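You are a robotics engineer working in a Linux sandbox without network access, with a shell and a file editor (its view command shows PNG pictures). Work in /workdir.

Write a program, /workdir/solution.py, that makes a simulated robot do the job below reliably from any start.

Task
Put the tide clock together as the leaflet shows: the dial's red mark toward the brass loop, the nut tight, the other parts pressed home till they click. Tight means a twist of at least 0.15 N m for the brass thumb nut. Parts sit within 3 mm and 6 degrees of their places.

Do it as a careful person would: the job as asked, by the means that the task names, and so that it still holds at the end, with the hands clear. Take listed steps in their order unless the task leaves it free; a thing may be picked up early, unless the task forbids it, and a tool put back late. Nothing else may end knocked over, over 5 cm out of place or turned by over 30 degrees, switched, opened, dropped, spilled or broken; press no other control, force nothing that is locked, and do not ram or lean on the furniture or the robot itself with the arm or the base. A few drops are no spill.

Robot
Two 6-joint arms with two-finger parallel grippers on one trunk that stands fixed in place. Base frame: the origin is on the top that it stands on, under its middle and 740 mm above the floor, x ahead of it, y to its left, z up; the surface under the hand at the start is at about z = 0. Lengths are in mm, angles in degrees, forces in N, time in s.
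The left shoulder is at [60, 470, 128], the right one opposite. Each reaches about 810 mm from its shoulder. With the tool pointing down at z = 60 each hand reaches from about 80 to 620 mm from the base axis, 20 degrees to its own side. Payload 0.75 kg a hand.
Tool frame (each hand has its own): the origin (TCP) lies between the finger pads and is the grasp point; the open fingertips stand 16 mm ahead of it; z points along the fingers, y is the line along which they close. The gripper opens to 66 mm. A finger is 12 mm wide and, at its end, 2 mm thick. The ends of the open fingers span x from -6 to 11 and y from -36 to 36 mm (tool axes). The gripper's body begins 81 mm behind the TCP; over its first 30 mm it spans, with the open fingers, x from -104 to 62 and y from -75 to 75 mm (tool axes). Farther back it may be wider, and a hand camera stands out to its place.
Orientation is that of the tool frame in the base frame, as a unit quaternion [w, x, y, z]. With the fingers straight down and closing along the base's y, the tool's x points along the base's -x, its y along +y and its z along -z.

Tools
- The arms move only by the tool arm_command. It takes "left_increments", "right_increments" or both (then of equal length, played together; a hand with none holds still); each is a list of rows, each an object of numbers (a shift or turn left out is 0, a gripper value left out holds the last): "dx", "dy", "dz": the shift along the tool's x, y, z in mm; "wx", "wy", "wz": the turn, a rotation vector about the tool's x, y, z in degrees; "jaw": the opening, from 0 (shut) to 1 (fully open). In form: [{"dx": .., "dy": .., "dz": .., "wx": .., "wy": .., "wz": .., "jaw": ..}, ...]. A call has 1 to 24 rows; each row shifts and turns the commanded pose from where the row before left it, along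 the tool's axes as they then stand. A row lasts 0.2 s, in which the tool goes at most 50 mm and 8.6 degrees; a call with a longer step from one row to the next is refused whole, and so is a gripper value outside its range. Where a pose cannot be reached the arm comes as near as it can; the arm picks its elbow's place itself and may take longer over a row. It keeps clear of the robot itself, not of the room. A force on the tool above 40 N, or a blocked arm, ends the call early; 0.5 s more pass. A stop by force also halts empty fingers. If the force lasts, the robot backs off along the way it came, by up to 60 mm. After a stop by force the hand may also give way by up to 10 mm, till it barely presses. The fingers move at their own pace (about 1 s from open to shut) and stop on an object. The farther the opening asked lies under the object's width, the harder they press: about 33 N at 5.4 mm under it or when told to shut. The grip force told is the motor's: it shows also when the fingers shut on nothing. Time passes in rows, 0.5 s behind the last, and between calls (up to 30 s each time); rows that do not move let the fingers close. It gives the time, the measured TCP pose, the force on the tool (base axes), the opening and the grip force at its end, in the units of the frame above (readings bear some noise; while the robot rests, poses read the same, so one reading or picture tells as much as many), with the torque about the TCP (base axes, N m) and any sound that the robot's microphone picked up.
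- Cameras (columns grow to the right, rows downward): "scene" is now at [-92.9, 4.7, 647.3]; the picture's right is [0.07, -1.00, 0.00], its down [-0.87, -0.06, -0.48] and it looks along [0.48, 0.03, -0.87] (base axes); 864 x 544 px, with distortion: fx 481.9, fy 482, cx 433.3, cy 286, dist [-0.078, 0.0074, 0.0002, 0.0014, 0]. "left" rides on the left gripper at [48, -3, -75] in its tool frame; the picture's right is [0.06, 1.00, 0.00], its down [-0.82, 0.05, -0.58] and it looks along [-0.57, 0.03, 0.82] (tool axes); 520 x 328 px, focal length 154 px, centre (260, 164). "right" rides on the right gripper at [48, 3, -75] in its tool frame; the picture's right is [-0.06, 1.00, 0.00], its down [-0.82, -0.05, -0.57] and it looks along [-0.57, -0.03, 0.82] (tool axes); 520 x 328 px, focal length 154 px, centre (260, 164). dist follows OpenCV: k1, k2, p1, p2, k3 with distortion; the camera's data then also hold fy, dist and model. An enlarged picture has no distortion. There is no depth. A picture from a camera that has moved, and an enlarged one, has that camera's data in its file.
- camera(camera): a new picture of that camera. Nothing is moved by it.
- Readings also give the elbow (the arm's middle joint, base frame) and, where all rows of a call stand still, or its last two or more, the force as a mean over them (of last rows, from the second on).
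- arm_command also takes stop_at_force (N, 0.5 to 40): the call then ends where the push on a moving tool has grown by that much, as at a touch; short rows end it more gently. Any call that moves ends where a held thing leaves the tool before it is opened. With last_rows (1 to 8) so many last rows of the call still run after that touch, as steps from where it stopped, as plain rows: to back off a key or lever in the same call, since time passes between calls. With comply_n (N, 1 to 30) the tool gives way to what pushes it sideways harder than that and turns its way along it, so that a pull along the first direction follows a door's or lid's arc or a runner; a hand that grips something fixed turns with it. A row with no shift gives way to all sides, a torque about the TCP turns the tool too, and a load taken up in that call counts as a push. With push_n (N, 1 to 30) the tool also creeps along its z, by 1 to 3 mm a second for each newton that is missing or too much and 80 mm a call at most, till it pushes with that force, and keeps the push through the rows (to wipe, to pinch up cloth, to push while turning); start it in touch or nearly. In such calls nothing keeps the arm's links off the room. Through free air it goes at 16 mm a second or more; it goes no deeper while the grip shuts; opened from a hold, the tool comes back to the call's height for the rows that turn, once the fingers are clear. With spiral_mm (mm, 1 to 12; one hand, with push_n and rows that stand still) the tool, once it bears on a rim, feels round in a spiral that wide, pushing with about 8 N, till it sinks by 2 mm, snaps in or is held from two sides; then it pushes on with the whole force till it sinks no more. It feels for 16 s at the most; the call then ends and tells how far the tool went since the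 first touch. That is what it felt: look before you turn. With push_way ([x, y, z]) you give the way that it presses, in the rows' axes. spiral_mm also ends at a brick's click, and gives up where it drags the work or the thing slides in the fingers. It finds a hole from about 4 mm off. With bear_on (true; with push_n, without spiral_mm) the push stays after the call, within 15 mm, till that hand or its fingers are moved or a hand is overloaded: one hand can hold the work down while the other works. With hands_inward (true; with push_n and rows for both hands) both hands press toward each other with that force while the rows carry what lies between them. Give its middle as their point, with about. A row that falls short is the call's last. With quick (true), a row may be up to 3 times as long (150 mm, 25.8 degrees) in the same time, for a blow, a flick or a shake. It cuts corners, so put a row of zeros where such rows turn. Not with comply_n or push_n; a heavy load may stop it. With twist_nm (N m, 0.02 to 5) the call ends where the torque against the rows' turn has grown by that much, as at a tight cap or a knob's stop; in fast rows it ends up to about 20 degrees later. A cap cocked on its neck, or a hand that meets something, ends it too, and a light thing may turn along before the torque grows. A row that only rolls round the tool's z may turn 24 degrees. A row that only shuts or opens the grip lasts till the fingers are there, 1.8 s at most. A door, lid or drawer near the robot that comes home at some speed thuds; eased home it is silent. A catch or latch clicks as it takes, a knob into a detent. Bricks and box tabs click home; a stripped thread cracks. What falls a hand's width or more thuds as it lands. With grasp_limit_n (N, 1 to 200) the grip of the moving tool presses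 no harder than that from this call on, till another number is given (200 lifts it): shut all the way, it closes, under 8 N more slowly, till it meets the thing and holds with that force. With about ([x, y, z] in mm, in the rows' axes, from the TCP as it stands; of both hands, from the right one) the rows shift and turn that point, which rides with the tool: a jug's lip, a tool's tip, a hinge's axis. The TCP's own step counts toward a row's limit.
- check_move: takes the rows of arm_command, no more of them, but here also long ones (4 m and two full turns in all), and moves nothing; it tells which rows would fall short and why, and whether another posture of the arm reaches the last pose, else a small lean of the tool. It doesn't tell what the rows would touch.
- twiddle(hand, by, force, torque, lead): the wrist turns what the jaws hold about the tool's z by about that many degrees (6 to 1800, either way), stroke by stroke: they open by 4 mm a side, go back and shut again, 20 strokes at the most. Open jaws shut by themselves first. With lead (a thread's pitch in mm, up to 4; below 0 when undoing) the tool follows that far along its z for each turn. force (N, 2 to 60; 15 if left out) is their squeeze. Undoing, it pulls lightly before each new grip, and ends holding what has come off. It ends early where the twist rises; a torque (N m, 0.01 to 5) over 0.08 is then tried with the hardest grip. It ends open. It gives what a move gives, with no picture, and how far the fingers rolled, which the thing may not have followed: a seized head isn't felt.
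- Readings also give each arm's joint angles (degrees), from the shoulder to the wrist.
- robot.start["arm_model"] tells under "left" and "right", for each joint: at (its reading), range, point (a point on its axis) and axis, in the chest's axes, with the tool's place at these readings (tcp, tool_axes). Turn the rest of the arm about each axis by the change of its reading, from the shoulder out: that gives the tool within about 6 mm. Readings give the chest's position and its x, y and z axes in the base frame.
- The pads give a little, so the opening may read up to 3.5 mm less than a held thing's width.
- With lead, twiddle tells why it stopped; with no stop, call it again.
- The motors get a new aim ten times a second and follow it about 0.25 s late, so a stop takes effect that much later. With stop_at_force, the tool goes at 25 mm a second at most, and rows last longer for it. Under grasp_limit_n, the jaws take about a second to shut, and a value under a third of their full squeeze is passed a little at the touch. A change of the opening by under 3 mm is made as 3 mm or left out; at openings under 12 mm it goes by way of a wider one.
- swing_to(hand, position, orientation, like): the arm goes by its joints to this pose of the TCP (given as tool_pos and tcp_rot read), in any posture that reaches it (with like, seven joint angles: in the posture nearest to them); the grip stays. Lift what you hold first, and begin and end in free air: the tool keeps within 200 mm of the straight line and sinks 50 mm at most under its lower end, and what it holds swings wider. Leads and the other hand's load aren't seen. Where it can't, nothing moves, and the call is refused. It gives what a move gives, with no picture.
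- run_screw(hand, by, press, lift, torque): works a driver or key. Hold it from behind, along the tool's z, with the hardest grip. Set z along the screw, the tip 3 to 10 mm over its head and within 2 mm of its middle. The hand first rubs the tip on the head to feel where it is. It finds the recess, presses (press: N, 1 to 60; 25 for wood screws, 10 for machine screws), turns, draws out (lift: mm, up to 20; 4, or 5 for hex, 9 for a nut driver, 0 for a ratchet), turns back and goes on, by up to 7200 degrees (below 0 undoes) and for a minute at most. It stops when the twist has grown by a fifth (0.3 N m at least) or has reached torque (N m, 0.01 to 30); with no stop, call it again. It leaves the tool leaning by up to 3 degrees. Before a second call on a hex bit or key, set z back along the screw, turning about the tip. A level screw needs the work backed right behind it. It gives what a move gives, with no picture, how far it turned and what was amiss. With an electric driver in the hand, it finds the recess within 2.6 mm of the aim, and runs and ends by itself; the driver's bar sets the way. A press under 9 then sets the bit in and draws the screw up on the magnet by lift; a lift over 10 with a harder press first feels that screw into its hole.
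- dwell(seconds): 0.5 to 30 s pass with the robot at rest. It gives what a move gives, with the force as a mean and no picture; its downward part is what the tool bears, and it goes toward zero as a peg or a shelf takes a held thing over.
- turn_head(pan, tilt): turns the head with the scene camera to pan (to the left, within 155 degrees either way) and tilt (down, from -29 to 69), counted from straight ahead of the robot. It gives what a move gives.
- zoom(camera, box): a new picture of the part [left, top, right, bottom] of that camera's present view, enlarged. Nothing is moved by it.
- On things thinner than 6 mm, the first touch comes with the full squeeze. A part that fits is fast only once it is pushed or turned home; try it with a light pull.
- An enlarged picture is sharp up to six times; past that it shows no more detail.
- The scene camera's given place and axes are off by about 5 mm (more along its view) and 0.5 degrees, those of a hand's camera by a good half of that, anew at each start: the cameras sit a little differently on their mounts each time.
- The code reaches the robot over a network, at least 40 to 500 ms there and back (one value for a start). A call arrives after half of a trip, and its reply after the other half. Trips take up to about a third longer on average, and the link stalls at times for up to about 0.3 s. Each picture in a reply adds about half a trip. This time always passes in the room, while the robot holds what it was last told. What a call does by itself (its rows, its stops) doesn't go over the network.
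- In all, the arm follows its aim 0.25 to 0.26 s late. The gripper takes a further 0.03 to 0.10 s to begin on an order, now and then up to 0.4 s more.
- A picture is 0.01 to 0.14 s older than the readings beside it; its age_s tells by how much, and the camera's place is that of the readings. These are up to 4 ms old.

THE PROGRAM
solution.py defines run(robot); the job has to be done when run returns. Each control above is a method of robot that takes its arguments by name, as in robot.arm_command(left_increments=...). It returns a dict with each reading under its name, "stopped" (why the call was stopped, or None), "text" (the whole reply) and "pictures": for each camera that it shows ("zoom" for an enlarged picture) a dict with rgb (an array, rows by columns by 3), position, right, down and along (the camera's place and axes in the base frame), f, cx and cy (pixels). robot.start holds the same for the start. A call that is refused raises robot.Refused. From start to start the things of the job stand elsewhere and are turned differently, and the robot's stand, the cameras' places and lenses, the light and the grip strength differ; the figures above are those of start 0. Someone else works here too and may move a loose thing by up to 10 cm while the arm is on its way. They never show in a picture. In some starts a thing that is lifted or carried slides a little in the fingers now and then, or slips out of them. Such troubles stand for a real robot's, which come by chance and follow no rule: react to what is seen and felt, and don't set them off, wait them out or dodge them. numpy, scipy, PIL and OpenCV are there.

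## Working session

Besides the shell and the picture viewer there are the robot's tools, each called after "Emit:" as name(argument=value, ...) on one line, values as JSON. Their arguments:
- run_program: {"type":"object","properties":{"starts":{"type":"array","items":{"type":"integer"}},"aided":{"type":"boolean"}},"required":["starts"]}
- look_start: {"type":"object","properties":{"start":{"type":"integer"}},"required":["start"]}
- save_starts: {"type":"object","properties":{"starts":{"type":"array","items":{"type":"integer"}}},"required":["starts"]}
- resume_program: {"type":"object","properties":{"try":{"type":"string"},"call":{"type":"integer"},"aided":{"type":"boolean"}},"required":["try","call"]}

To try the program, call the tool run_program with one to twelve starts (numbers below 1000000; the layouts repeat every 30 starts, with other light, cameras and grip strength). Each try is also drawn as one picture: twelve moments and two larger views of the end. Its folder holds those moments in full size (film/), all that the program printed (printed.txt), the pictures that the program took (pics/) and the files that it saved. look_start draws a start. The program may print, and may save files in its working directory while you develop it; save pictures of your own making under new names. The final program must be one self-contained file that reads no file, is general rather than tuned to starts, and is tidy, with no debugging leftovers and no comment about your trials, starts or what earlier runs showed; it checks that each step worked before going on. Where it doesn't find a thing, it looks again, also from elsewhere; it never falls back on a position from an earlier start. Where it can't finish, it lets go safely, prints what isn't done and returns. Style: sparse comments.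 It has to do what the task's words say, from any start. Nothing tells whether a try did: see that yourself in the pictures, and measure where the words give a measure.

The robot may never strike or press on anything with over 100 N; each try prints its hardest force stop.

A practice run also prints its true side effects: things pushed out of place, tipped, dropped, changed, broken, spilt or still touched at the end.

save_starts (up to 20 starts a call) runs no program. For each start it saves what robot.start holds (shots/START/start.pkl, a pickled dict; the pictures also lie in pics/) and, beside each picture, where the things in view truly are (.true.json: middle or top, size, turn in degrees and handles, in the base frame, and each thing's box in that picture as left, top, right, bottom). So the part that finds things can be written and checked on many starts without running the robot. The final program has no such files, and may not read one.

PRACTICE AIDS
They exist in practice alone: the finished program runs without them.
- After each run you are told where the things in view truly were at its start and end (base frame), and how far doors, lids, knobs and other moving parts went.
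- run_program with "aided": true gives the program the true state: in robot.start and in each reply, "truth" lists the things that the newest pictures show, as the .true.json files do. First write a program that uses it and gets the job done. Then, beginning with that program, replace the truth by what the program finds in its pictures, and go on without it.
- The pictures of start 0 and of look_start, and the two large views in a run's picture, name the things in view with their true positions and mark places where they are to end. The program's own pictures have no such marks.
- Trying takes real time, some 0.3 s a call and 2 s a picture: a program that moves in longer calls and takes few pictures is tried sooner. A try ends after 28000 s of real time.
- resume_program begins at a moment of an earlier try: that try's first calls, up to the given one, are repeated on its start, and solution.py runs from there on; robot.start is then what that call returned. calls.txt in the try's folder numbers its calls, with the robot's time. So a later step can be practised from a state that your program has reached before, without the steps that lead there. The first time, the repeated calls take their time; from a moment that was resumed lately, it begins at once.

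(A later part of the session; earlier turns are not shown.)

```bash
cd /workdir && cat src/d_wmap.py src/e_belief.py src/f_arm.py
```

```text
class Map:
    """A view laid flat on the table: its colours beside the table's, and the room between things."""
    CELL, LEVEL = 2.5, 6.0
    CORNER, SIZE = np.array([-60.0, -480.0]), (272, 456)

    def __init__(self, view):
        self.eye = view.T[:3, 3]
        self.xy = self.CORNER + self.CELL * np.stack(np.indices(self.SIZE), -1)
        points = np.concatenate([self.xy, np.full((*self.SIZE, 1), self.LEVEL)], -1)
        uv = view.project(points).clip(-5000, 5000).astype(np.float32)
        self.seen = view.free(uv.reshape(-1, 2)).reshape(self.SIZE) & (apply(inv(view.T), points)[..., 2] > 20)
        rgb = cv2.remap(view.smooth, uv, None, cv2.INTER_LINEAR)
        lg = np.log(rgb + 8)
        middle = self.seen & (np.abs(self.xy - (240, 50)) < (200, 400)).all(-1)
        lg -= np.median(lg[middle], axis=0) if middle.any() else 0
        r, g, b = np.moveaxis(lg, -1, 0)
        light, tint = lg.mean(-1), lg.std(-1)
        slope = np.hypot(cv2.Sobel(light, cv2.CV_32F, 1, 0), cv2.Sobel(light, cv2.CV_32F, 0, 1)) / 8
        self.colours = {name: np.clip(v, 0, 1) * self.seen for name, v in dict(
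            blue=(b - r - 0.2) / 0.2, warm=(r - b - 0.25) / 0.2, dark=(-light - 0.45) / 0.3,
            red=np.minimum(r - g - 0.3, r + b - 2 * g - 0.1) / 0.2,
            brass=np.maximum((r - b - 0.25) / 0.2, (rgb[..., :2].min(-1) - 235) / 10),
            edge=np.maximum(b - r - 0.2, r - b - 0.25) / 0.2,
            odd=np.maximum.reduce([(tint - 0.07) / 0.05, (slope - 0.05) / 0.04, (-light - 0.7) / 0.2])).items()}

    def cells(self, P):
        """The cells in which the points P show."""
        flat = self.eye + (P - self.eye) * (self.eye[2] - self.LEVEL) / (self.eye[2] - P[..., 2:])
        return np.round((flat[..., :2] - self.CORNER) / self.CELL).astype(np.int32).clip(0, np.subtract(self.SIZE, 1))

    def point(self, xy, z):
        """The point at height z that shows at xy."""
        return self.eye + (np.r_[xy, self.LEVEL] - self.eye) * (self.eye[2] - z) / (self.eye[2] - self.LEVEL)

    def cover(self, P):
        """The cells that the convex hull of the points P hides, with a small border."""
        mask = np.zeros(self.SIZE, np.uint8)
        cv2.fillConvexPoly(mask, cv2.convexHull(self.cells(P)[:, ::-1].copy()), 1)
        return cv2.dilate(mask, np.ones((7, 7), np.uint8)) > 0

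    def ring(self, colour, r_in, r_out):
        n = int(r_out / self.CELL) + 1
        r = self.CELL * np.hypot(*np.mgrid[-n:n + 1, -n:n + 1])
        kernel = ((r >= r_in) & (r <= r_out)).astype(np.float32)
        return cv2.filter2D(self.colours[colour], -1, kernel / kernel.sum(), borderType=cv2.BORDER_CONSTANT)

    def candidates(self, rings, taken=()):
        """The places that best match rings of (colour, r_in, r_out, share); a share below 0 speaks against."""
        score = np.ones(self.SIZE, np.float32)
        for colour, r_in, r_out, share in rings:
            amount = np.minimum(self.ring(colour, r_in, r_out) / abs(share), 1)
            score *= amount if share > 0 else 1 - amount
        for P in taken:
            score[self.cover(P)] *= 0.25
        score, places = cv2.GaussianBlur(score, (0, 0), 1.2), []
        while len(places) < 5 and score.max() > 0.08:
            places.append(self.xy[np.unravel_index(np.argmax(score), self.SIZE)])
            score[np.linalg.norm(self.xy - places[-1], axis=-1) < max(25, 0.6 * rings[0][2])] = 0
        return places

    def room(self, own=None):
        """For each cell, the distance to the nearest thing other than the one with the points own."""
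        free = self.seen & (self.colours["odd"] < 0.5)
        if own is not None:
            free |= self.cover(own)
        return cv2.distanceTransform(free.astype(np.uint8), cv2.DIST_L2, 5) * self.CELL


# ---------------------------------------------------------------- what is where

def about(p, origin):
    """Turns a nudge about p into the same nudge about origin."""
    M = np.eye(6)
    M[:3, 3:] = np.cross(np.eye(3), origin - p).T
    return M


class Belief:
    """One Kalman filter for the arms' errors, the cameras' places and the parts' poses."""

    def __init__(self):
        self.P, self.members = np.zeros((0, 0)), []

    def enrol(self, member, n):
        self.members.append(member)
        self.P = np.pad(self.P, (0, n))
        return slice(len(self.P) - n, len(self.P))

    def loosen(self, slot, sigma, keep=1.0):
        self.P[slot] *= keep
        self.P[:, slot] *= keep
        self.P[slot, slot] += np.diag(np.square(sigma))

    def between(self, body, camera):
        origin = body.T[:3, 3]
        return body.jacobian(origin) - camera.jacobian(origin)

    def doubt(self, body, camera):
        H = self.between(body, camera)
        return H @ self.P @ H.T

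    def weigh(self, body, camera, found):
        A = found.rows
        H, y = A @ self.between(body, camera), found.values + A @ offset(found.T, body.T)
        S = H @ self.P @ H.T + np.eye(len(A)) + (A * spread(0.1, 0.2, 0.08, 0.08) ** 2) @ A.T
        return H, y, np.linalg.inv(S)

    def surprise(self, body, camera, found):
        _, y, W = self.weigh(body, camera, found)
        return y @ W @ y

    def learn(self, body, camera, found):
        H, y, W = self.weigh(body, camera, found)
        gain = self.P @ H.T @ W
        self.P -= gain @ H @ self.P
        self.P = (self.P + self.P.T) / 2
        change = gain @ y
        for member in self.members:
            member.correct(change[member.slot])


class Body:
    """A part or a camera. It rides on its parent, if it has one."""

    def __init__(self, belief, T, sigma, parent=None):
        self.belief, self.slot = belief, belief.enrol(self, 6)
        self.put(T, sigma, parent)

    def put(self, local, sigma, parent=None):
        self.local, self.parent = local, parent
        self.belief.loosen(self.slot, sigma, keep=0.0)

    def correct(self, d):
        self.local = nudged(self.local, d)

    def shake(self, sigma, pivot=None):
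        """Allows that it has moved on its parent, turning about pivot or about its own origin."""
        M = np.eye(6) if pivot is None else about(pivot, self.local[:3, 3])
        self.belief.P[self.slot, self.slot] += (M * np.square(sigma)) @ M.T

    @property
    def T(self):
        return self.parent.T @ self.local if self.parent else self.local

    def jacobian(self, origin):
        J = self.parent.jacobian(origin) if self.parent else np.zeros((6, len(self.belief.P)))
        R = self.parent.T[:3, :3] if self.parent else np.eye(3)
        J[:, self.slot] = about(self.T[:3, 3], origin) @ np.kron(np.eye(2), R)
        return J


# ---------------------------------------------------------------- arms

class Trouble(Exception):
    """A step did not work."""


class Link:
    """The robot's controls. Every reply brings the arms up to date, and its clicks are counted."""

    def __init__(self, robot):
        self.robot, self.start, self.arms, self.clicks = robot, robot.start, [], 0

    def __call__(self, control, **arguments):
        try:
            reply = getattr(self.robot, control)(**arguments)
        except self.robot.Refused as refusal:
            raise Trouble(f"{control} was refused: {refusal}")
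        sounds = " ".join(line for line in reply["text"].split("\n") if line.startswith("heard"))
        self.clicks += "snap" in sounds or "click" in sounds
        for arm in self.arms:
            if arm.side + "_tool_pos" in reply:
                arm.read(reply)
        return reply


class Chain:
    """The kinematics of one arm."""
    JOINTS = [0, 1, 3, 4, 5, 6]

    def __init__(self, start, side):
        model, chest = start["arm_model"][side], np.array(start["chest position"])
        self.at, self.range = (np.radians(np.array(model[k], float)[self.JOINTS]) for k in ("at", "range"))
        self.points = np.array(model["point"])[self.JOINTS] + chest
        self.axes = unit(np.array(model["axis"], float)[self.JOINTS])
        self.tool = frame(model["tcp"] + chest, Rotation.from_matrix(np.transpose(model["tool_axes"])).as_matrix())

    def forward(self, q):
        """The tool's pose and its nudge for a turn of each joint."""
        T, axes, points = np.eye(4), [], []
        for axis, point, angle in zip(self.axes, self.points, q - self.at):
            axes.append(T[:3, :3] @ axis)
            points.append(apply(T, point))
            R = rot(axis * angle)
            T = T @ frame(point - R @ point, R)
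        T = T @ self.tool
        return T, np.hstack([np.cross(axes, T[:3, 3] - points), axes]).T

    def margin(self, q):
        return min((q - self.range[:, 0]).min(), (self.range[:, 1] - q).min())

    def inverse(self, goal, q):
        """The joint angles for goal that lie nearest to q, or None."""
        for _ in range(40):
            T, J = self.forward(q)
            step = np.linalg.lstsq(J, offset(goal, T), rcond=None)[0]
            q = q + step * min(1.0, 0.3 / max(np.abs(step).max(), 1e-9))
            if np.abs(step).max() < 1e-6:
                return q
        return None


class Arm:
    """Knows where the tool truly is, and moves it with allowance for the joints' friction."""
    PLAY = np.radians([0.22, 0.63, 0.37, 0.2, 0.2, 0.35])
    FINE = np.radians([0.04, 0.11, 0.15, 0.11, 0.15, 0.11])
    THRIFT = np.array([1.2, 0.8, 3.5, 0.6, 1.0, 1.5]) / np.radians(1)
    STIFFNESS = np.array([3.0, 4.1, 4.1, 0.8, 1.3, 0.5]) * 1000 / np.radians(1)
    STRAY = spread(0.35, 0.3, 0.12, 0.1)
    SPAN = 598.0
    JAW = 66.0

    def __init__(self, link, belief, side):
        self.link, self.belief, self.side = link, belief, side
        self.chain = Chain(link.start, side)
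        self.shoulder = frame(self.chain.points[1])
        self.sense = np.sign(self.chain.axes[5] @ self.chain.tool[:3, 2])
        # Errors of the joints' zeros, of the shoulder's pose, and what strays with the posture.
        self.errors, self.slot = np.zeros(18), belief.enrol(self, 18)
        belief.loosen(self.slot, np.r_[np.radians([0.8, 0.6, 0.6, 2.5, 2, 2.5]), spread(5, 2, 0.3, 0.01), self.STRAY])
        self.q, self.lag = self.chain.at, np.zeros(6)
        self.read(link.start)
        self.aim = self.q
        link.arms.append(self)

    def correct(self, d):
        self.errors += d

    def stand(self):
        return nudged(self.shoulder, self.errors[6:12]) @ inv(self.shoulder)

    def jacobian(self, origin):
        J, T = np.zeros((6, len(self.belief.P))), self.T
        Jq = self.chain.forward(self.q + self.errors[:6])[1]
        tool = about(T[:3, 3], origin)
        J[:, self.slot] = np.hstack([tool @ Jq, about(self.shoulder[:3, 3], origin), tool])
        return J

    @property
    def T(self):
        return nudged(self.stand() @ self.chain.forward(self.q + self.errors[:6])[0], self.errors[12:])

    @property
    def twist(self):
        """How far the last joint has rolled the tool about its z."""
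        return self.sense * np.degrees(self.q[5])

    @property
    def roll_torque(self):
        return -self.torque @ self.told[:3, 2]

    def hover(self, p, twist=0.0):
        """The pose at p with the fingers straight down and that twist."""
        way = np.subtract(p, self.shoulder[:3, 3])
        return down(p, np.degrees(np.arctan2(way[1], way[0])) - twist)

    def span(self, T):
        return np.linalg.norm(apply(T, (0, 0, -200)) - self.shoulder[:3, 3])

    def within_reach(self, T):
        """T, drawn toward the shoulder as far as need be."""
        way = unit((self.shoulder[:3, 3] - T[:3, 3]) * (1, 1, 0))
        poses = (frame(T[:3, 3] + d * way, T[:3, :3]) for d in range(0, 400, 4))
        return next((pose for pose in poses if self.joints(pose) is not None), T)

    def hulls(self):
        """Clouds of points round the gripper's body and the links."""
        cube = np.array([(x, y, z) for x in SIDES for y in SIDES for z in SIDES])
        wrist, shoulder = apply(self.T, (0, 0, -200)), self.shoulder[:3, 3]
        body = apply(self.T, cube * (83, 75, 35) + (-21, 0, -110))
        return [body] + [np.vstack([a + 36 * cube, b + 36 * cube])
                         for a, b in ((body.mean(0), wrist), (wrist, self.elbow), (self.elbow, shoulder))]

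    def joints(self, goal):
        """The readings at which the tool is truly at goal, or None if it can't get there."""
        goal = inv(self.stand()) @ nudged(goal, -self.errors[12:])
        if self.span(goal) > self.SPAN:
            return None
        wrist = apply(goal, (0, 0, -200)) - self.shoulder[:3, 3]
        q = np.array([self.chain.axes[0, 2] * np.arctan2(wrist[1], wrist[0]), 0.3, 1.3, 0, np.pi - 1.6, 0])
        T, J = self.chain.forward(q)
        q[5] = offset(goal, T)[3:] @ J[3:, 5]
        q = self.chain.inverse(goal, q)
        if q is None:
            return None
        q = wrap(q - self.errors[:6], 2 * np.pi)
        return q if self.chain.margin(q) > np.radians(2) else None

    def read(self, reply):
        w, x, y, z = reply[self.side + "_tcp_rot"]
        self.told = frame(reply[self.side + "_tool_pos"], Rotation.from_quat([x, y, z, w]).as_matrix())
        self.opening = reply[self.side + "_grip_width"]
        self.force, self.torque = np.array(reply[self.side + "_force"]), np.array(reply[self.side + "_ft_torque"])
        self.elbow = np.array(reply[self.side + "_elbow"])
        self.follow(self.told, np.radians(reply[self.side + "_joint angles"])[Chain.JOINTS])

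    def follow(self, told, guess):
        q = self.chain.inverse(told, guess)
        q = guess if q is None else q
        keep = np.exp(-np.linalg.norm(q - self.q) / 0.6)
        self.errors[12:] *= keep
        self.belief.loosen(slice(self.slot.stop - 6, self.slot.stop), self.STRAY * np.sqrt(1 - keep ** 2), keep)
        self.q = q

    def send(self, rows):
        for i in range(0, len(rows), 24):
            stopped = self.link("arm_command", **{self.side + "_increments": rows[i:i + 24]})["stopped"]
            if stopped:
                self.aim = self.q
                raise Trouble(stopped)

    def rows(self, path):
        """Rows along a list of commanded poses, rounded as the robot rounds them."""
        T, rows = self.chain.forward(self.aim)[0], []
        for goal in path:
            step = inv(T) @ goal
            shift, turn = np.round(step[:3, 3], 1), np.round(np.degrees(rotvec(step[:3, :3])), 2)
            rows.append(row(*shift, *turn))
            T = T @ frame(shift, rot(np.radians(turn)))
        return rows, T

    def path(self, start, wish, pace):
        """Poses from the joint angles start on, in an arc round the shoulder."""
        hub = self.shoulder[:3, 3]
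        a, b = (self.chain.forward(q)[0][:3, 3] - hub for q in (start, start + wish))
        turn = np.degrees(np.abs(wish[[1, 2, 4]].sum()) + np.abs(wish[[0, 3, 5]]).sum())
        n = int(np.ceil(max(1.2 * np.linalg.norm(b - a) / pace, turn / 8, 1)))
        ends = np.array([(np.hypot(*p[:2]), np.arctan2(p[1], p[0]), p[2]) for p in (a, b)])
        poses = []
        for s in np.linspace(0, 1, n + 1):
            r, angle, z = (1 - s) * ends[0] + s * ends[1]
            poses.append(frame(hub + (r * np.cos(angle), r * np.sin(angle), z), self.chain.forward(start + s * wish)[0][:3, :3]))
        return poses

    def glide(self, wish, pace=35.0, load=0.0):
        """Turns the joints by wish, first through their dead bands; load is a push downward on top of that."""
        before = self.q
        start = self.q - self.lag + self.PLAY * np.tanh(wish / self.FINE)
        start -= self.chain.forward(self.q)[1][2] * load / self.STIFFNESS
        path = self.path(start, wish, pace)
        rows, end = self.rows(path)
        self.aim = start + wish + np.linalg.lstsq(self.chain.forward(start + wish)[1], offset(end, path[-1]), rcond=None)[0]
        self.send(rows + [row()])
        if not load and self.force[2] < 4:
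            way = np.sign(wish) * ((self.q - before) * np.sign(wish) > np.radians(0.08)) * (np.abs(wish) > self.FINE)
            off = np.clip(self.q - self.aim, -0.05, 0.05)
            self.lag += 0.8 * (np.where(way, off + way * self.PLAY, np.clip(self.lag, off - self.PLAY, off + self.PLAY)) - self.lag)

    def go(self, goal, pace=35.0):
        q = self.joints(goal)
        if q is None:
            raise Trouble(f"the {self.side} arm can't reach its goal")
        self.glide(q - self.q, pace)

    def jaws(self, opening):
        self.send([dict(jaw=float(np.clip(opening / self.JAW, 0, 1)))])

    def roll(self, angle):
        """Turns the tool about its z alone."""
        n = int(np.ceil(abs(angle) / 24)) or 1
        each = round(angle / n, 2)
        self.aim = self.aim + np.radians(n * each) * self.sense * np.eye(6)[5]
        self.send([row(wz=each)] * n)

    def step(self, goal, tip=np.eye(4), load=0.0):
        """One small move that brings tip, a pose that rides on the tool, toward goal."""
        here = self.T @ tip
        miss = offset(goal, here)
        far = np.linalg.norm(miss[3:]) > np.radians(1.5) or np.linalg.norm(miss[:3]) > 5
        scale = spread(0.5, 1.0, 0.5 if far else 1.5, 0.5)
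        A = about(self.T[:3, 3], here[:3, 3]) @ self.chain.forward(self.q)[1] / scale[:, None]
        thrift = np.diag((self.THRIFT * (0.2 if far else 1)) ** 2)
        self.glide(np.linalg.solve(A.T @ A + thrift, A.T @ (miss / scale)), 10.0, load)

    def settle(self, goal, tip=np.eye(4), within=0.5, height=1.2):
        """Steps until tip is at goal; says False if it doesn't get there or comes to bear on something."""
        blocked = 0
        for n in range(16):
            miss = offset(goal, self.T @ tip)
            if np.hypot(*miss[:2]) < within + 0.03 * n and abs(miss[2]) < height and np.linalg.norm(miss[3:]) < np.radians(1.5):
                return True
            blocked = blocked + 1 if self.force[2] > 5 and miss[2] < -height else 0
            if blocked == 3:
                break
            self.step(goal, tip)
        return False


def row(dx=0.0, dy=0.0, dz=0.0, wx=0.0, wy=0.0, wz=0.0):
    return dict(dx=float(dx), dy=float(dy), dz=float(dz), wx=float(wx), wy=float(wy), wz=float(wz))
```

```bash
cd /workdir && cat src/g_eye.py src/h_bench.py
```

```text
class Head:
    """The scene camera's place as it is told."""

    def __init__(self, belief, T):
        self.belief, self.T = belief, T

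    def jacobian(self, origin):
        return np.zeros((6, len(self.belief.P)))


class Eye(Body):
    """A camera, on the head or on an arm."""

    def __init__(self, link, belief, name, arm=None):
        self.link, self.name, self.arm = link, name, arm
        self.whole = View(link.start["pictures"][name])
        if arm:
            super().__init__(belief, inv(arm.told) @ self.whole.T, spread(2.5, 3.5, 0.3, 0.3), arm)
        else:
            super().__init__(belief, frame(), spread(5, 6, 0.6, 0.6), Head(belief, self.whole.T))

    def picture(self):
        pic = self.link("camera", camera=self.name)["pictures"][self.name]
        if not self.arm:
            self.parent.T = camera_pose(pic)
        return View(pic, self.T)

    def zoom(self, P, margin):
        """An enlarged picture of the points P, or None if they are out of sight."""
        self.whole.T = self.T
        P = P[apply(inv(self.T), P)[:, 2] > 25]
        if not len(P):
            return None
        uv, size = self.whole.project(P), np.array([self.whole.w, self.whole.h])
        pad = margin * self.whole.scale(P.mean(0))
        lo, hi = np.maximum(uv.min(0) - pad, 0), np.minimum(uv.max(0) + pad, size)
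        if (hi - lo).min() < 4:
            return None
        half = size / 2 * np.clip(((hi - lo) / size).max(), 1 / 6, 1)
        middle = np.clip((lo + hi) / 2, half, size - half)
        box = [float(v) for v in (*(middle - half), *(middle + half))]
        pic = self.link("zoom", camera=self.name, box=box)["pictures"]["zoom"]
        return View(pic, self.T)

    def find_fingers(self):
        """Learns from the open fingers where the camera truly sits on the hand."""
        arm, shape = self.arm, finger_shape(self.arm.opening)
        view = self.zoom(apply(arm.T, [(0, -36, 16), (0, 36, 16), (14, 0, -15), (-12, 0, -15)]), 10)
        found = fit(view, shape, arm.T, arm.T, self.belief.doubt(arm, self), radii=(6, 4, 3, 2, 1.4, 1, 0.6))
        if found.support > 0.6:
            self.belief.learn(arm, self, found)
        return found.support > 0.6


# ---------------------------------------------------------------- the parts

TIP, PINCH = np.array([3.0, 0, 15.8]), np.array([0, 0, 10.0])


def pointing(p, yaw, lean=0.0):
    """The tool with its fingertips at p; lean tips the wrist toward the tool's +x."""
    return down(np.add(p, Z * 5 * abs(np.sin(np.radians(lean)))), yaw) @ frame(R=rot(-Y * np.radians(lean))) @ frame(-TIP)


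class Part(Body):
    """A part of the clock.

    rings: how it shows on the Map, at the height level; mark: the kind of edge that tells it from other things;
    width and pinches: across the fingers, and where their tips hold it; gap: how much wider they open to let go;
    period: the turn that maps it onto itself (0 if round); seat: its place in the case;
    gates: heights over the seat, each just above where it could catch;
    rest: where it lies before it is made fast, and slack: how much higher it may seem to lie;
    droop and wobble: how it hangs in the fingers, and how much that varies along and about the tool's axes;
    tumbles: the turns in which it may come to lie after a fall, and middle: where it is taken hold of then.
    """
    foot, gap, carry, twist, period, mark, clicks, tumbles = 0.0, 12.0, 72.0, 0.0, 360, ANY, True, ()
    yaws, leans, droop, wobble, slack = (0, 180), (0, 10, -10, 18, -18), 0.0, sigmas(0.3, 0.1, 0.3, 0.5, 1, 0.5), 1.4

    def __init__(self, belief):
        super().__init__(belief, frame(), spread(1, 1, 1, 1))
        self.known = self.handled = self.fast = False
        grid = np.mgrid[-90:91:3, -90:91:3, :1].reshape(3, -1).T
        self.sole = grid[np.isfinite(self.shape.top(grid))]
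        self.cloud = np.vstack([self.shape.samples(np.array([9.0, 9, 500]))[0], self.sole])

    @property
    def fallen(self):
        return bool(self.tumbles) and tilt_of(self.T) > 50

    def points(self):
        return apply(self.T, self.cloud)

    def lying(self, R):
        """The pose with the turn R in which it touches the table, its middle over the origin."""
        return frame((*(-R @ self.middle)[:2], -(self.cloud @ R[2]).min()), R)

    def hull(self):
        a = np.linspace(0, 2 * np.pi, 16, endpoint=False)
        return apply(self.T, [(self.radius * np.cos(t), self.radius * np.sin(t), z - self.foot)
                              for t in a for z in (0, self.height)])

    def aloft(self, T):
        return raised(T, max(self.carry - apply(T, self.cloud)[:, 2].min(), 0))

    def hinge(self):
        """The level axis about which a fallen part is turned toward upright."""
        return unit(np.cross(self.T[:3, 2], Z))

    def grips(self):
        """The ways to hold it: a cost, and the tool's pose in the part's frame."""
        if self.fallen:
            x, y, _ = self.hinge()
            return [(0.0, inv(self.T) @ pointing(apply(self.T, self.middle) - Z * 4, np.degrees(np.arctan2(-x, y)) + yaw, lean))
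                    for yaw, lean in ((0, 38), (180, -27))]
        return [((lean / 12) ** 2 + self.hiding(yaw), frame(yaw=yaw) @ pointing(pinch, 0, lean))
                for yaw in self.yaws for pinch in self.pinches for lean in self.leans]

    def hiding(self, yaw):
        return 0.0

    def stance(self):
        """The pose, at the origin, in which it is set down on the table."""
        if self.fallen:
            return self.lying(rot(self.hinge() * np.radians(65)) @ self.T[:3, :3])
        return frame(Z * self.foot, yaw=yaw_of(self.T))

    def turns(self):
        """The turns of the part that are as good as one another on its seat."""
        return [frame(yaw=yaw) for yaw in range(0, 360, self.period or 20)]


class Case(Part):
    name, shape, mark = "case", case_shape(), GOLD
    rings, level = [("warm", 0, 80, 1), ("warm", 105, 125, -1)], 22
    radius, height = 115, 41

    def close(self):
        """From now on the dial hides what is inside."""
        self.shape, self.rings, self.level = case_shape(bare=False), [("edge", 76, 86, 1), ("blue", 20, 66, 0.3)], 38


class Cell(Part):
    name, shape, mark = "cell", cell_shape(), GOLD
    rings, level = [("blue", 0, 9, 0.8), ("warm", 8, 26, 0.06), ("blue", 27, 36, -0.4)], 8
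    radius, height, foot, width, pinches, gap = 27, 14, 7.0, 13.6, [(0, 0, -4)], 6
    seat, gates, rest, top = (0, 50.5, 19.6), (13,), 6.5, 6.8

    def turns(self):
        """Rolled a little, so that the hand leans away from the case's wall."""
        return [frame(R=rot(X * np.radians(angle))) for angle in (10, 18)]


class Movement(Part):
    name, shape, mark, period, yaws = "movement", movement_shape(), GOLD, 90, (0, 90, 180, 270)
    rings, level = [("dark", 8, 25, 1), ("dark", 46, 56, -1), ("warm", 0, 30, 0.03)], 10
    radius, height, width, pinches = 38, 47, 53.5, [(0, 0, 5)]
    seat, gates, rest, top = (0, 0, 11.4), (9,), 0.8, 17
    tumbles, middle = [90 * X, 133 * X], Z * 8.5


class Pointer(Part):
    """A part that is held by a round hub, best with its mark in sight between the fingers."""
    yaws = (50, 70, 90, 110, 130, 230, 250, 270, 290, 310)

    def hiding(self, yaw):
        return (wrap(yaw - 90, 180) / 25) ** 2


class Dial(Pointer):
    name, shape, mark, clicks = "dial", dial_shape(), RED, False
    rings, level = [("blue", 20, 66, 0.3), ("warm", 0, 10, 0.7), ("blue", 80, 95, -0.5)], 8
    radius, height, width, pinches = 73, 12, 23.7, [(0, 0, 5)]
    seat, gates, rest = (0, 0, 28.8), (32, 22.5), 0


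class Nut(Part):
    name, shape, clicks, period, yaws, leans = "nut", nut_shape(), False, 0, range(0, 360, 20), (0,)
    rings, level = [("brass", 0, 13, 0.5), ("odd", 0, 16, 0.6), ("odd", 23, 30, -1), ("blue", 0, 25, -0.15)], 5
    radius, height, width, pinches = 14, 8, 27, [(-2, 0, 1.5)]
    seat, gates, rest, pitch, twist = (0, 0, 41.1), (19, 10), 7.4, 1.25, -150
    tumbles, middle = [90 * X], Z * 4


class Hand(Pointer):
    name, shape, mark = "hand", hand_shape(), RED
    rings, level = [("red", 0, 8, 1), ("red", 10, 40, 0.04), ("red", 14, 22, -0.8)], 6
    radius, height, width, pinches = 59, 12, 14.9, [(0, 0, 3)]
    seat, gates, rest, top = (0, 0, 50.3), (10,), 1, 11.4
    tumbles, middle = [90 * Y, -90 * Y, 180 * Y], Z * 7.5


class Rim(Part):
    name, shape, mark, period, yaws = "rim", rim_shape(), BLUE, 0, range(0, 360, 20)
    rings, level = [("blue", 76, 86, 1), ("blue", 30, 62, -0.6)], 10
    radius, height, width, pinches, gap, carry = 86, 18, 12, [(0, 80, 7), (0, -80, 7)], 8, 84
    seat, gates, rest, top = (0, 0, 36), (8,), 1, 18
    droop, wobble, slack = 3.7, sigmas(0.4, 0.15, 1.2, 1.5, 1.2, 1.5), 2.8


# ---------------------------------------------------------------- looking

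Miss = namedtuple("Miss", "aside height tilt yaw")


class Bench:
    """The robot and the kit, and what is known of where everything is."""
    PARK = {"left": (260, 360, 280), "right": (200, -300, 280)}
    PANS, TILT = (8, 36, -20), 62

    def __init__(self, robot):
        self.link, self.belief = Link(robot), Belief()
        self.arms = self.left, self.right = [Arm(self.link, self.belief, side) for side in ("left", "right")]
        for arm in self.arms:
            arm.eye, arm.gauged = Eye(self.link, self.belief, arm.side, arm), False
        self.scene, self.pan, self.table = Eye(self.link, self.belief, "scene"), None, None
        self.parts = [kind(self.belief) for kind in (Case, Cell, Movement, Dial, Nut, Hand, Rim)]
        self.case, self.cell, self.movement, self.dial, self.nut, self.hand, self.rim = self.parts

    def held(self, arm):
        return next((part for part in self.parts if part.parent is arm), None)

    def seat(self, part):
        T = self.case.T @ frame(part.seat)
        if part in (self.dial, self.nut, self.hand):
            T[:2, 3] = self.movement.T[:2, 3]
        return T

    def miss(self, part):
        T = inv(self.seat(part)) @ part.T
        tilt = np.degrees(np.arcsin(abs(T[2, 0]))) if part is self.cell else tilt_of(T)
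        yaw = wrap(np.degrees(np.arctan2(T[1, 0], T[0, 0])), part.period) if part.period else 0.0
        return Miss(np.hypot(*T[:2, 3]), T[2, 3], tilt, yaw)

    def placed(self, part):
        """Whether a part lies on its seat, or is ready to be made fast there."""
        miss = self.miss(part)
        return part.known and miss.aside < 2.5 and abs(miss.height) < part.rest + 2 and miss.tilt < 5 and abs(miss.yaw) < 3.5

    def rise(self, arm, z=95.0):
        if arm.T[2, 3] < z - 10:
            arm.go(arm.within_reach(raised(arm.T, z - arm.T[2, 3])))

    def fly(self, arm, goal):
        """Goes over the things on the table to goal, or as near to it as the arm reaches."""
        self.rise(arm)
        arm.go(arm.within_reach(goal))

    def park(self, *arms):
        for arm in arms:
            if not self.held(arm) and np.linalg.norm(arm.T[:3, 3] - self.PARK[arm.side]) > 40:
                self.rise(arm, 120)
                arm.go(down(self.PARK[arm.side], 0))
                if arm.opening < arm.JAW - 3:
                    arm.jaws(arm.JAW)

    def masked(self, eye, view):
        for arm in self.arms:
            if view and eye.arm in (None, arm):
                opening = self.held(arm).width if self.held(arm) else arm.opening
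                for hull in [apply(arm.T, P) for P in finger_hulls(opening)] + ([] if eye.arm else arm.hulls()):
                    view.blank(hull)
        return view

    def others(self, part):
        return [(other.shape, other.T) for other in self.parts if other is not part and other.known]

    def ground(self, P, part):
        """The height of what lies under the points P, apart from part."""
        return np.max([np.zeros(len(P))] + [shape.top(apply(inv(T), P)) + T[2, 3] for shape, T in self.others(part)], axis=0)

    def resting(self, part, xy, yaw):
        """The pose in which a part would lie at xy, on the table or on other parts."""
        T = frame((*xy, part.foot), yaw=yaw)
        if part.handled and np.linalg.norm(xy - self.seat(part)[:2, 3]) < 4:
            return frame((*xy, self.seat(part)[2, 3] + part.rest), yaw=yaw)
        P = apply(T, part.sole)
        heights = self.ground(P, part)
        if part is self.case or not heights.any():
            return T
        plane = np.c_[P[:, :2] - xy, np.ones(len(P))]
        a, b, c = linprog((0, 0, 1), -plane, -heights, bounds=[(-0.6, 0.6), (-0.6, 0.6), (None, None)]).x
        return nudged(T, np.r_[0, 0, c, np.arctan(b), -np.arctan(a), 0])

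    def lay(self, part, T, xy, yaw):
        """Takes a part to lie at about T: flat on the table, or, if it was lost, in any way and riding on the case."""
        yaw, part.known = yaw if part.period or tilt_of(T) > 50 else 0.01, True
        if part.handled:
            part.put(inv(self.case.T) @ T, spread(xy, 3, 6, yaw), self.case)
        else:
            part.put(frame((*T[:2, 3], part.foot), yaw=yaw_of(T)), spread(xy, 0.15, 0.05, yaw))

    def measure(self, eye, view, part):
        """Fits a part in a view, searching as widely as its pose is in doubt."""
        view.T = eye.T
        cov, others, starts = self.belief.doubt(part, eye), self.others(part), [part.T]
        size, way = np.linalg.eigh(cov[3:, 3:])
        slide = cov[0, 0] + cov[1, 1]
        for k in (2, 1):
            sigma = np.sqrt(size[k])
            span = min(2.5 * sigma, np.pi)
            n = min(int(span * part.radius / 2.5), 70 // len(starts), 70 if sigma > 0.3 else 4)
            nudge = cov[:, 3:] @ way[:, k] / size[k]
            starts = [nudged(T, i * nudge * span / (n + 0.5)) for T in starts for i in range(-n, n + 1)]
            slide -= (n > 0) * size[k] * nudge[:2] @ nudge[:2]
        reach = max(3 * np.sqrt(max(slide, 0)), 2.5)
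        tries = search(view, part.shape, [part.T], reach, others)[:1] if reach > 2.5 else [part.T]
        if len(starts) > 1:
            tries += search(view, part.shape, starts, reach, others)[:3]
        if cov[2, 2] > 2 and eye.arm:
            tries += [nudged(part.T, cov[2] * k / np.sqrt(cov[2, 2])) for k in (-2, -1.3, -0.6, 0.6, 1.3)]
        fits = [fit(view, part.shape, T, part.T, cov, others) for T in tries]
        for found in fits:
            found.merit -= 0.3 * self.belief.surprise(part, eye, found)
        return max(fits, key=lambda found: found.merit)

    def match(self, eye, view, part, slips=()):
        """Learns a part's pose from a view, if need be with one of the slips; gives the fit, or None."""
        before, options = self.belief.P, []
        for slip in (np.zeros(6), *slips):
            self.belief.P = before.copy()
            part.shake(slip, PINCH)
            found = self.measure(eye, view, part)
            options.append((found.merit - 2 * slip.any() - np.count_nonzero(slip), self.belief.P, found))
            if options[0][2].support > 0.88:
                break
        _, self.belief.P, found = max(options, key=lambda option: option[0])
        turned = self.belief.doubt(part, eye)[5, 5] > 0.3 and part.period
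        if (found.support < 0.5 or len(found.met) < 20 or found.share(part.mark, unseen=not turned) < 0.25
                or self.belief.surprise(part, eye, found) > 40):
            self.belief.P = before
            return None
        self.belief.learn(part, eye, found)
        return found

    def look(self, eye, part, *also, slips=()):
        """Looks at a part, and at others in the same picture."""
        margin = (10 if slips else 6) + 2 * np.sqrt(np.trace(self.belief.doubt(part, eye)[:3, :3]))
        view = self.masked(eye, eye.zoom(part.hull(), margin))
        found = view and self.match(eye, view, part, slips)
        for other in also if found else ():
            self.match(eye, view, other)
        return found

    def find(self, eye, part, *also):
        """Like look, but allows that the part has been pushed a little, or that the case has turned."""
        before, body = self.belief.P.copy(), self.case if part.fast else part
        shakes = [np.zeros(6), spread(5, 3, 4, 6) if body.parent else spread(6, 0, 0, 6)]
        for sigma in shakes + [spread(0, 0, 0, 100)] * (body is self.case):
            body.shake(sigma)
            found = self.look(eye, part, *also)
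            if found:
                return found
        self.belief.P = before
        return None

    def find_case(self, eye):
        """Finds the case, by the dial once that is on."""
        if self.dial.fast:
            return self.find(eye, self.dial, self.case)
        return self.find(eye, self.case, *[self.movement] * self.movement.fast)

    def turn_head(self, pan):
        if pan != self.pan:
            self.link("turn_head", pan=pan, tilt=self.TILT)
            self.pan = pan
        self.table = Map(self.masked(self.scene, self.scene.picture()))

    def places(self, table, part):
        """Where the colours of a view suggest a part."""
        taken = [other.points() for other in self.parts if other.known and not other.parent]
        for xy in table.candidates(part.rings, taken):
            ray = ((z, table.point(xy, part.level + z)[:2]) for z in range(40, -1, -4))
            yield next(at for z, at in ray if self.resting(part, at, 0)[2, 3] > z + part.foot - 2)

    def inspect(self, eye, part, xy):
        """Searches round xy for a part; gives how well it matches, and its pose."""
        step = 150 / part.radius
        self.lay(part, self.resting(part, xy, 0), 10, 1)
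        reach = 12 + np.sqrt(np.trace(self.belief.doubt(part, eye)[:2, :2]))
        view = self.masked(eye, eye.zoom(part.hull(), reach))
        if not view:
            return 0.0, None
        ways, matches = [[self.resting(part, xy, yaw) for yaw in np.arange(0, part.period or 1, step)]], []
        for turn in part.tumbles if part.handled else ():
            p = np.r_[xy, np.median(self.ground(apply(frame((*xy, 0)), part.sole), part))]
            ways.append([frame(p, yaw=yaw) @ part.lying(rot(np.radians(turn))) for yaw in np.arange(0, 360, step)])
        for starts in ways:
            self.lay(part, search(view, part.shape, starts, reach, self.others(part))[0], 3, step)
            found = self.measure(eye, view, part)
            matches.append((min(found.support, 0.25 + found.share(part.mark), len(found.met) / 40), found.T))
        return max(matches, key=lambda match: match[0])

    def survey(self, eye, table, part):
        """Looks for a part all over the table, and for a small one also in the case."""
        part.known, best = False, (0.6, None)
        seat = [self.seat(part)[:2, 3]] if part.handled else []
        grid = [self.case.T[:2, 3] + xy for xy in product(range(-60, 61, 30), repeat=2) if 0 < np.hypot(*xy) < 70]
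        for places in (list(self.places(table, part)) + seat, grid if part.handled and part.radius < 60 else []):
            for xy in places if best[1] is None else ():
                best = max(best, self.inspect(eye, part, xy), key=lambda match: match[0])
                if best[0] > 0.8:
                    break
        if best[1] is not None:
            self.lay(part, best[1], 10, 2)
        part.known = best[1] is not None and bool(self.look(eye, part))
        return part.known

    def viewpoints(self):
        """One view of the table after another, first from the head and then from the hands."""
        for pan in self.PANS:
            self.turn_head(pan)
            yield self.scene, self.table
        self.turn_head(self.PANS[0])
        for arm, places in zip(self.arms, ([(170, 130), (310, 230), (330, 430)], [(170, -130), (300, -130)])):
            for xy in places if not any(map(self.held, self.arms)) else ():
                self.fly(arm, arm.hover((*xy, 170)))
                yield arm.eye, Map(self.masked(arm.eye, arm.eye.picture()))
            self.park(arm)

    def locate(self, part):
        if part.known and (self.find_case(self.scene) if part is self.case else self.find(self.scene, part)):
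            return
        if not any(self.survey(eye, table, part) for eye, table in self.viewpoints()):
            raise Trouble(f"the {part.name} can't be found")
        self.park(*self.arms)

    def gauge(self, arm):
        """Learns an arm's errors by looking at one thing in several postures."""
        part = self.rim if arm is self.right and self.rim.known and not self.rim.parent else self.case
        centre = part.T[:3, 3] * (1, 1, 0)
        way = (arm.shoulder[:3, 3] - centre) * (1, 1, 0)
        near = max(np.linalg.norm(way) - 520, 0)
        for twist, back, z in ((-30, 35, 130), (70, 30, 110), (-130, 15, 105)):
            self.fly(arm, arm.hover(centre + unit(way) * max(back, near) + Z * z, twist))
            if not (self.find_case(arm.eye) if part is self.case else self.find(arm.eye, part)):
                part.known = False
                raise Trouble(f"the {part.name} isn't where it was")
        arm.gauged = True
```

```bash
cd /workdir && cat dbg.py inj.py ed.py; ls runs/033_start45 | head -30; wc runs/033_start4[459]/log.txt
```

```text
import pickle,time,builtins,sys
LOG=open('log.txt','w') if 'OFFLINE' not in globals() else sys.stdout
def print(*a): builtins.print(*a,file=LOG,flush=True)
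np.set_printoptions(precision=2,suppress=True,linewidth=200)
NAMES=dict(case='tide clock case',dial='tide dial',cell='clock cell',movement='clock movement',nut='brass thumb nut',hand='red clock hand',rim='blue clock rim')
def true_pose(things,name):
    t=[t for t in things or [] if t['name']==NAMES[name]]
    if not t: return None
    t=t[0]; T=frame((t['centre'][0],t['centre'][1],t['foot_top_z'][0]),yaw=t['yaw'])
    return T@frame((0,{'case':-15,'hand':-19}.get(name,0),0))
def six(d): return '[%s | %s]'%(' '.join('%.1f'%v for v in d[:3]),' '.join('%.1f'%v for v in np.degrees(d[3:])))
class D: opts=[]; inmatch=False; pic=0; count=0; n=0; truth=None; t=0; job=None; draw=True
REC=[]
def _measure(self,eye,view,part,_m=Bench.measure):
    D.last=found=_m(self,eye,view,part); found.off=offset(found.T,part.T); found.chi=self.belief.surprise(part,eye,found) if len(found.met) else 0
    D.opts.append(found)
    if not D.inmatch: report(self,eye,view,part,found,found.support>.6,'probe')
    return found
def _match(self,eye,view,part,slips=(),_m=Bench.match):
    D.opts=[]; D.inmatch=True
    rec=dict(call=D.pic,eye=eye.name,camT=eye.T,tool=eye.arm.T if eye.arm else None,holder=part.parent.T if isinstance(part.parent,Arm) else None,mask=cv2.imencode('.png',view.mask)[1],part=part.name,closed=self.dial.fast,T=part.T,cov=self.belief.doubt(part,eye),
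             others=[(o.name,o.T) for o in self.parts if o is not part and o.known],slips=bool(slips),truth=[t for t in D.truth or [] if t['name']==NAMES[part.name]])
    got=_m(self,eye,view,part,slips); D.inmatch=False
    found=got or max(D.opts,key=lambda f:f.merit)
    report(self,eye,view,part,found,bool(got),'slip%d'%D.opts.index(found) if D.opts.index(found) else '')
    rec.update(n=D.count,found=found.T,support=found.support,good=bool(got)); REC.append(rec)
    return got
def report(self,eye,view,part,found,good,note):
    D.count+=1
    tr=[t for t in D.truth or [] if t['name']==NAMES[part.name]]
    print('    look',D.count,eye.name,part.name,'sup %.2f mark %.2f n %d chi %.0f'%(found.support,found.share(part.mark,-1),len(found.met),found.chi),six(found.off),'at',np.round(found.T[:3,3],1),'%.1f tilt %.0f'%(yaw_of(found.T),tilt_of(found.T)),note,'' if good else 'BAD',
          *(['TRUE',np.round(true_pose(tr,part.name)[:3,3]),tr[0]['yaw'],tr[0]['tilt']] if tr else []))
    if D.draw:
        im=view.rgb.astype(np.uint8).copy(); im[view.mask>0]=im[view.mask>0]*.8+[0,40,40]
        P,uv,n,k=view.outline(part.shape,found.T,self.others(part))
        if len(P):
            d,w=view.edges(uv,n,k,max(2,0.6*view.scale(found.T[:3,3])))
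            for p,dd,ww in zip(uv,d,w): cv2.circle(im,(int(round(p[0]*16)),int(round(p[1]*16))),18,(0,255,0) if ww>.15 and abs(dd)<1.5 else (255,0,255),-1,cv2.LINE_AA,4)
        cv2.putText(im,'%d %s %.2f'%(D.count,part.name,found.support),(4,16),0,.55,(255,255,0) if good else (255,0,0),2)
        cv2.imwrite('L%03d.jpg'%D.count,im[...,::-1],[cv2.IMWRITE_JPEG_QUALITY,80])
Bench.measure=_measure; Bench.match=_match
KNOWN=('stops so far','time_s','left_','right_','chest','head pan','left joints','right joints')
def extra(r): return ' / '.join(l for l in r['text'].split('\n') if l and not l.startswith(KNOWN))
def _call(self,control,_c=Link.__call__,**kw):
    o=_c(self,control,**kw); D.n+=1; D.t=o.get('time_s',D.t)
    if control in('zoom','camera'): D.truth=o.get('truth'); D.pic=D.n
    if (control not in('zoom','camera') or 'heard' in o['text']) and extra(o): print('    >>',D.n,control,extra(o)[:300])
    return o
Link.__call__=_call
def trace(cls,*names):
    for name in names:
        def f(self,*a,_f=getattr(cls,name),_n=name,**k):
            print('  ##',_n,*[getattr(x,'name',getattr(x,'side','')) for x in a],'call',D.n,'t %.0f'%D.t)
            return _f(self,*a,**k)
        setattr(cls,name,f)
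trace(Bench,'survey','gauge','locate')
SKIP=('link','belief','chain','whole','shape')
def save(J,tag):
    objs=J.belief.members+[J.scene.parent]; nm={id(m):i for i,m in enumerate(objs)}
    st=[{k:(('ref',nm[id(v)]) if id(v) in nm else v) for k,v in m.__dict__.items() if k not in SKIP} for m in objs]
    pickle.dump((J.link.start,J.belief.P,st,D.n,J.pan,J.link.clicks),open('ck_%s.pkl'%tag,'wb')); print('CHECKPOINT',tag,'call',D.n)
def restore(robot,path,cls):
    start,P,st,D.n,pan,clicks=pickle.load(open(path,'rb'))
    class R:
        Refused=robot.Refused
        def __getattr__(s,k): return getattr(robot,k)
    r=R(); r.start=start; J=cls(r); J.belief.P=P; J.pan=pan; J.link.clicks=clicks; objs=J.belief.members+[J.scene.parent]
    for m,d in zip(objs,st):
        for k,v in d.items(): setattr(m,k,objs[v[1]] if isinstance(v,tuple) and v[:1]==('ref',) else v)
    if J.dial.fast: J.case.close()
    return J
trace(Job,'pick','set_down','insert','press','release','withdraw','screw','stroke','take_nut','fasten_nut','bring','approach','align')
def _install(self,part,_f=Job.install):
    D.job=self; pickle.dump(REC,open('rec.pkl','wb')); print('=====',part.name); save(self,part.name); _f(self,part); print('  DONE',part.name,'miss',np.array(self.miss(part)),'call',D.n,'t %.0f'%D.t,'real %.0f'%(time.time()-T0))
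Job.install=_install; T0=time.time()
def _plan(self,part,start,targets,clear,_f=Planner.plan):
    p=_f(self,part,start,targets,clear)
    print('    plan',part.name,np.round(start[:2,3]),'->',np.round(targets[0][:2,3]),'cost %.1f'%p.cost,*([p.arm.side,'lean %.0f'%(180-tilt_of(p.grip)),'twists',[round(p.arm.sense*np.degrees(p.arm.joints(T@p.grip)[5])) for T in (start,raised(p.target,clear))],'span %.0f'%p.arm.span(raised(p.target,clear)@p.grip)] if p.arm else []))
    return p
Planner.plan=_plan
def _step(self,goal,tip=np.eye(4),load=0.0,_f=Arm.step):
    _f(self,goal,tip,load); print('      step',D.n,self.side[0],six(offset(self.T@tip,goal)),'z %.1f'%(self.T@tip)[2,3],'F',self.force,*(['load',load] if load else []))
Arm.step=_step
def _roll(self,a,_f=Arm.roll):
    _f(self,a); print('      roll',D.n,'%.0f twist %.0f tq %.3f'%(a,self.twist,self.roll_torque),'F',self.force,'z %.1f w %.1f'%(self.T[2,3],self.opening))
Arm.roll=_roll
def _grasp(self,arm,part,T,_f=Job.grasp):
    try: _f(self,arm,part,T)
    finally: print('    grasp',part.name,arm.opening,six(offset(arm.T,T)))
Job.grasp=_grasp
def _regard(self,arm,part,_f=Job.regard):
    b=part.local; r=_f(self,arm,part); print('    held',r,six(offset(part.local,b)),'w',arm.opening); return r
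Job.regard=_regard

def _leave(self,_f=Job.leave):
    _f(self); pickle.dump(REC,open('rec.pkl','wb'))
    for p in self.parts[1:]: print('  FINAL',p.name,p.fast,np.array(self.miss(p)))
    print('  FINAL calls',D.n,'t %.0f'%D.t,'real %.0f'%(time.time()-T0)); builtins.print('undone',[p.name for p in self.parts[1:] if not (p.fast and self.placed(p))])
Job.leave=_leave
class Abort(Exception): pass
def _locate(self,part,_f=Bench.locate):
    try: _f(self,part)
    except Trouble as t:
        D.lost=getattr(D,'lost',0)+1
        if D.lost>=2: raise Abort(str(t))
        raise
Bench.locate=_locate
def run(robot):
    job=Job(robot)
    try: job.prepare(); job.assemble()
    except (Trouble,Abort) as t: print(t)
    finally: pickle.dump(REC,open('rec.pkl','wb'))
    job.leave()
class I: rng=None; left=None; count={}; FIRST,LATER=0.75,0.3; aim=None
def _rows(self,path,_f=Arm.rows): I.aim=self.aim; return _f(self,path)
Arm.rows=_rows
def _pick(self,arm,part,G,_f=Job.pick):
    I.left=None; fallen=part.fallen; _f(self,arm,part,G)
    if I.rng is None: I.rng=np.random.default_rng(int(time.time()*1000)%2**31)
    if not fallen and I.rng.random()<(I.LATER if I.count.get(part.name) else I.FIRST):
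        I.left=I.rng.uniform(0,50+np.linalg.norm(part.T[:2,3]-self.seat(part)[:2,3])+25); I.part=part
Job.pick=_pick
def _send(self,rows,_f=Arm.send):
    if I.left is not None and I.part.parent is self and 'jaw' not in rows[0] and len(rows)>3:
        for k,r in enumerate(rows[:22]):
            I.left-=np.linalg.norm([r['dx'],r['dy'],r['dz']])
            if I.left<0:
                I.left=None; I.count[I.part.name]=I.count.get(I.part.name,0)+1
                rows=[dict(r) for r in rows[:k+3]]; rows[k]['jaw']=min((I.part.width+5)/66,1)
                T=self.chain.forward(I.aim)[0]
                for r in rows: T=T@frame((r['dx'],r['dy'],r['dz']),rot(np.radians([r['wx'],r['wy'],r['wz']])))
                self.aim=self.chain.inverse(T,I.aim); _f(self,rows); self.jaws(0)
                raise Trouble('INJECTED drop at %s'%np.round(I.part.T[:3,3]))
        else: pass
    _f(self,rows)
Arm.send=_send
for _n in('lower','release'):
    def _g(self,*a,_f=getattr(Job,_n),**k): I.left=None; return _f(self,*a,**k)
    setattr(Job,_n,_g)
def sub(path,a,b,n=1):
    path='/workdir/'+(path if '.' in path else [f for f in __import__('glob').glob('src/'+path+'*')][0])
    s=open(path).read(); assert s.count(a)==n,(path,a,s.count(a)); open(path,'w').write(s.replace(a,b))
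L001.jpg
L002.jpg
L003.jpg
L004.jpg
L005.jpg
L006.jpg
L007.jpg
L008.jpg
L009.jpg
L010.jpg
L011.jpg
L012.jpg
L013.jpg
L014.jpg
L015.jpg
L016.jpg
L017.jpg
L018.jpg
L019.jpg
L020.jpg
L021.jpg
L022.jpg
L023.jpg
L024.jpg
L025.jpg
L026.jpg
L027.jpg
L028.jpg
L029.jpg
L030.jpg
    747   14074   65135 runs/033_start44/log.txt
   6710  110469  504127 runs/033_start45/log.txt
   8154  134115  608988 runs/033_start49/log.txt
  15611  258658 1178250 total
```

```bash
cd /workdir && grep -n -E "=====|INJECTED|^[a-z]|DONE|FINAL|## (bring|screw|fasten)" runs/033_start45/log.txt | cut -c1-150 | head -80
```

```text
22:===== cell
28:  ## bring cell call 23 t 6
43:cell: INJECTED drop at [286.  43.  80.]
50:  ## bring cell call 53 t 58
103:  DONE cell miss [ 0.27 -0.    0.02  0.08] call 112 t 132 real 169
104:===== movement
110:  ## bring movement call 115 t 132
169:  DONE movement miss [ 0.78  0.01  0.05 -0.02] call 173 t 202 real 243
170:===== dial
177:  ## bring dial call 176 t 202
191:dial: INJECTED drop at [356. 178.  71.]
199:  ## bring dial call 203 t 237
269:  DONE dial miss [1.09 0.02 0.03 0.14] call 273 t 321 real 383
270:===== nut
277:  ## bring nut call 276 t 321
290:nut: stopped in row 4 (left hand): the held thing left the tool; the commanded pose is now the measured one
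299:  ## bring nut call 297 t 344
316:nut: INJECTED drop at [311.  90.  72.]
325:  ## bring nut call 326 t 379
347:nut: INJECTED drop at [333.  90.  73.]
368:  ## bring nut call 366 t 423
408:  ## screw left call 405 t 474
1040:nut: the nut doesn't get tight
1049:  ## fasten_nut call 1033 t 1039
1063:  ## screw left call 1046 t 1054
1741:nut: the nut doesn't get tight
1750:  ## fasten_nut call 1720 t 1652
1767:  ## screw left call 1736 t 1670
2443:nut: the nut doesn't get tight
2452:  ## fasten_nut call 2408 t 2265
2468:  ## screw left call 2423 t 2283
3143:nut: the nut doesn't get tight
3152:  ## fasten_nut call 3094 t 2880
3169:  ## screw left call 3110 t 2899
3862:nut: the nut doesn't get tight
3871:  ## fasten_nut call 3799 t 3512
3887:  ## screw left call 3814 t 3529
4570:nut: the nut doesn't get tight
4579:  ## fasten_nut call 4493 t 4131
4593:  ## screw left call 4506 t 4146
5268:nut: the nut doesn't get tight
5277:  ## fasten_nut call 5177 t 4748
5295:  ## screw left call 5194 t 4767
5971:nut: the nut doesn't get tight
5982:  ## fasten_nut call 5868 t 5366
5995:  ## screw left call 5880 t 5380
6696:nut: the nut doesn't get tight
6697:the nut could not be fitted
6704:  FINAL cell True [ 0.26 -0.    0.02  0.08]
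6705:  FINAL movement True [ 0.34 -0.04  0.06  0.02]
6706:  FINAL dial True [  0.38   0.27   0.09 170.98]
6707:  FINAL nut False [ 0.89 -0.3   0.26  0.  ]
6708:  FINAL hand False [ 275.26  -50.39    0.05 -173.1 ]
6709:  FINAL rim False [266.81 -36.19   0.06   0.  ]
6710:  FINAL calls 6575 t 6005 real 8735
```

```bash
cd /workdir && grep -n -E "=====|INJECTED|^[a-z]|DONE|FINAL|## (bring|screw|fasten)" runs/033_start49/log.txt | cut -c1-150 | head -80
```

```text
22:===== cell
28:  ## bring cell call 23 t 7
72:  DONE cell miss [ 0.26  0.    0.02 -0.82] call 75 t 88 real 125
73:===== movement
79:  ## bring movement call 78 t 88
93:movement: INJECTED drop at [254.  33.  76.]
102:  ## bring movement call 101 t 118
145:  DONE movement miss [0.16 0.   0.06 0.07] call 149 t 183 real 238
146:===== dial
153:  ## bring dial call 152 t 183
165:dial: INJECTED drop at [375. 103.  71.]
173:  ## bring dial call 176 t 212
253:  DONE dial miss [0.79 0.   0.04 0.21] call 255 t 310 real 389
254:===== nut
261:  ## bring nut call 258 t 310
274:nut: INJECTED drop at [376. 242.  73.]
283:  ## bring nut call 283 t 338
332:  ## screw left call 331 t 398
998:nut: the nut doesn't get tight
1007:  ## fasten_nut call 993 t 1014
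1024:  ## screw left call 1009 t 1034
1740:nut: the nut doesn't get tight
1749:  ## fasten_nut call 1721 t 1686
1763:  ## screw left call 1734 t 1701
2438:nut: the nut doesn't get tight
2447:  ## fasten_nut call 2405 t 2312
2467:  ## screw left call 2424 t 2335
3142:nut: the nut doesn't get tight
3151:  ## fasten_nut call 3095 t 2940
3167:  ## screw left call 3110 t 2958
3871:nut: the nut doesn't get tight
3880:  ## fasten_nut call 3810 t 3598
3896:  ## screw left call 3825 t 3616
4556:nut: the nut doesn't get tight
4567:  ## fasten_nut call 4483 t 4216
4580:  ## screw left call 4495 t 4230
5300:nut: the nut doesn't get tight
5309:  ## fasten_nut call 5211 t 4883
5331:  ## screw left call 5232 t 4908
6054:nut: the nut doesn't get tight
6063:  ## fasten_nut call 5951 t 5566
6085:  ## screw left call 5972 t 5591
6704:nut: the nut doesn't get tight
6713:  ## fasten_nut call 6587 t 6152
6730:  ## screw left call 6603 t 6171
7382:nut: the nut doesn't get tight
7393:  ## fasten_nut call 7253 t 6760
7407:  ## screw left call 7266 t 6775
8140:nut: the nut doesn't get tight
8141:the nut could not be fitted
8148:  FINAL cell True [ 0.24 -0.    0.01 -0.82]
8149:  FINAL movement True [0.09 0.08 0.08 0.12]
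8150:  FINAL dial True [  0.73   0.27   0.08 139.88]
8151:  FINAL nut False [ 1.34 -0.92  1.28  0.  ]
8152:  FINAL hand False [258.97 -50.49   0.06 -51.37]
8153:  FINAL rim False [259.2  -35.98   0.06   0.  ]
8154:  FINAL calls 7993 t 7440 real 10426
```

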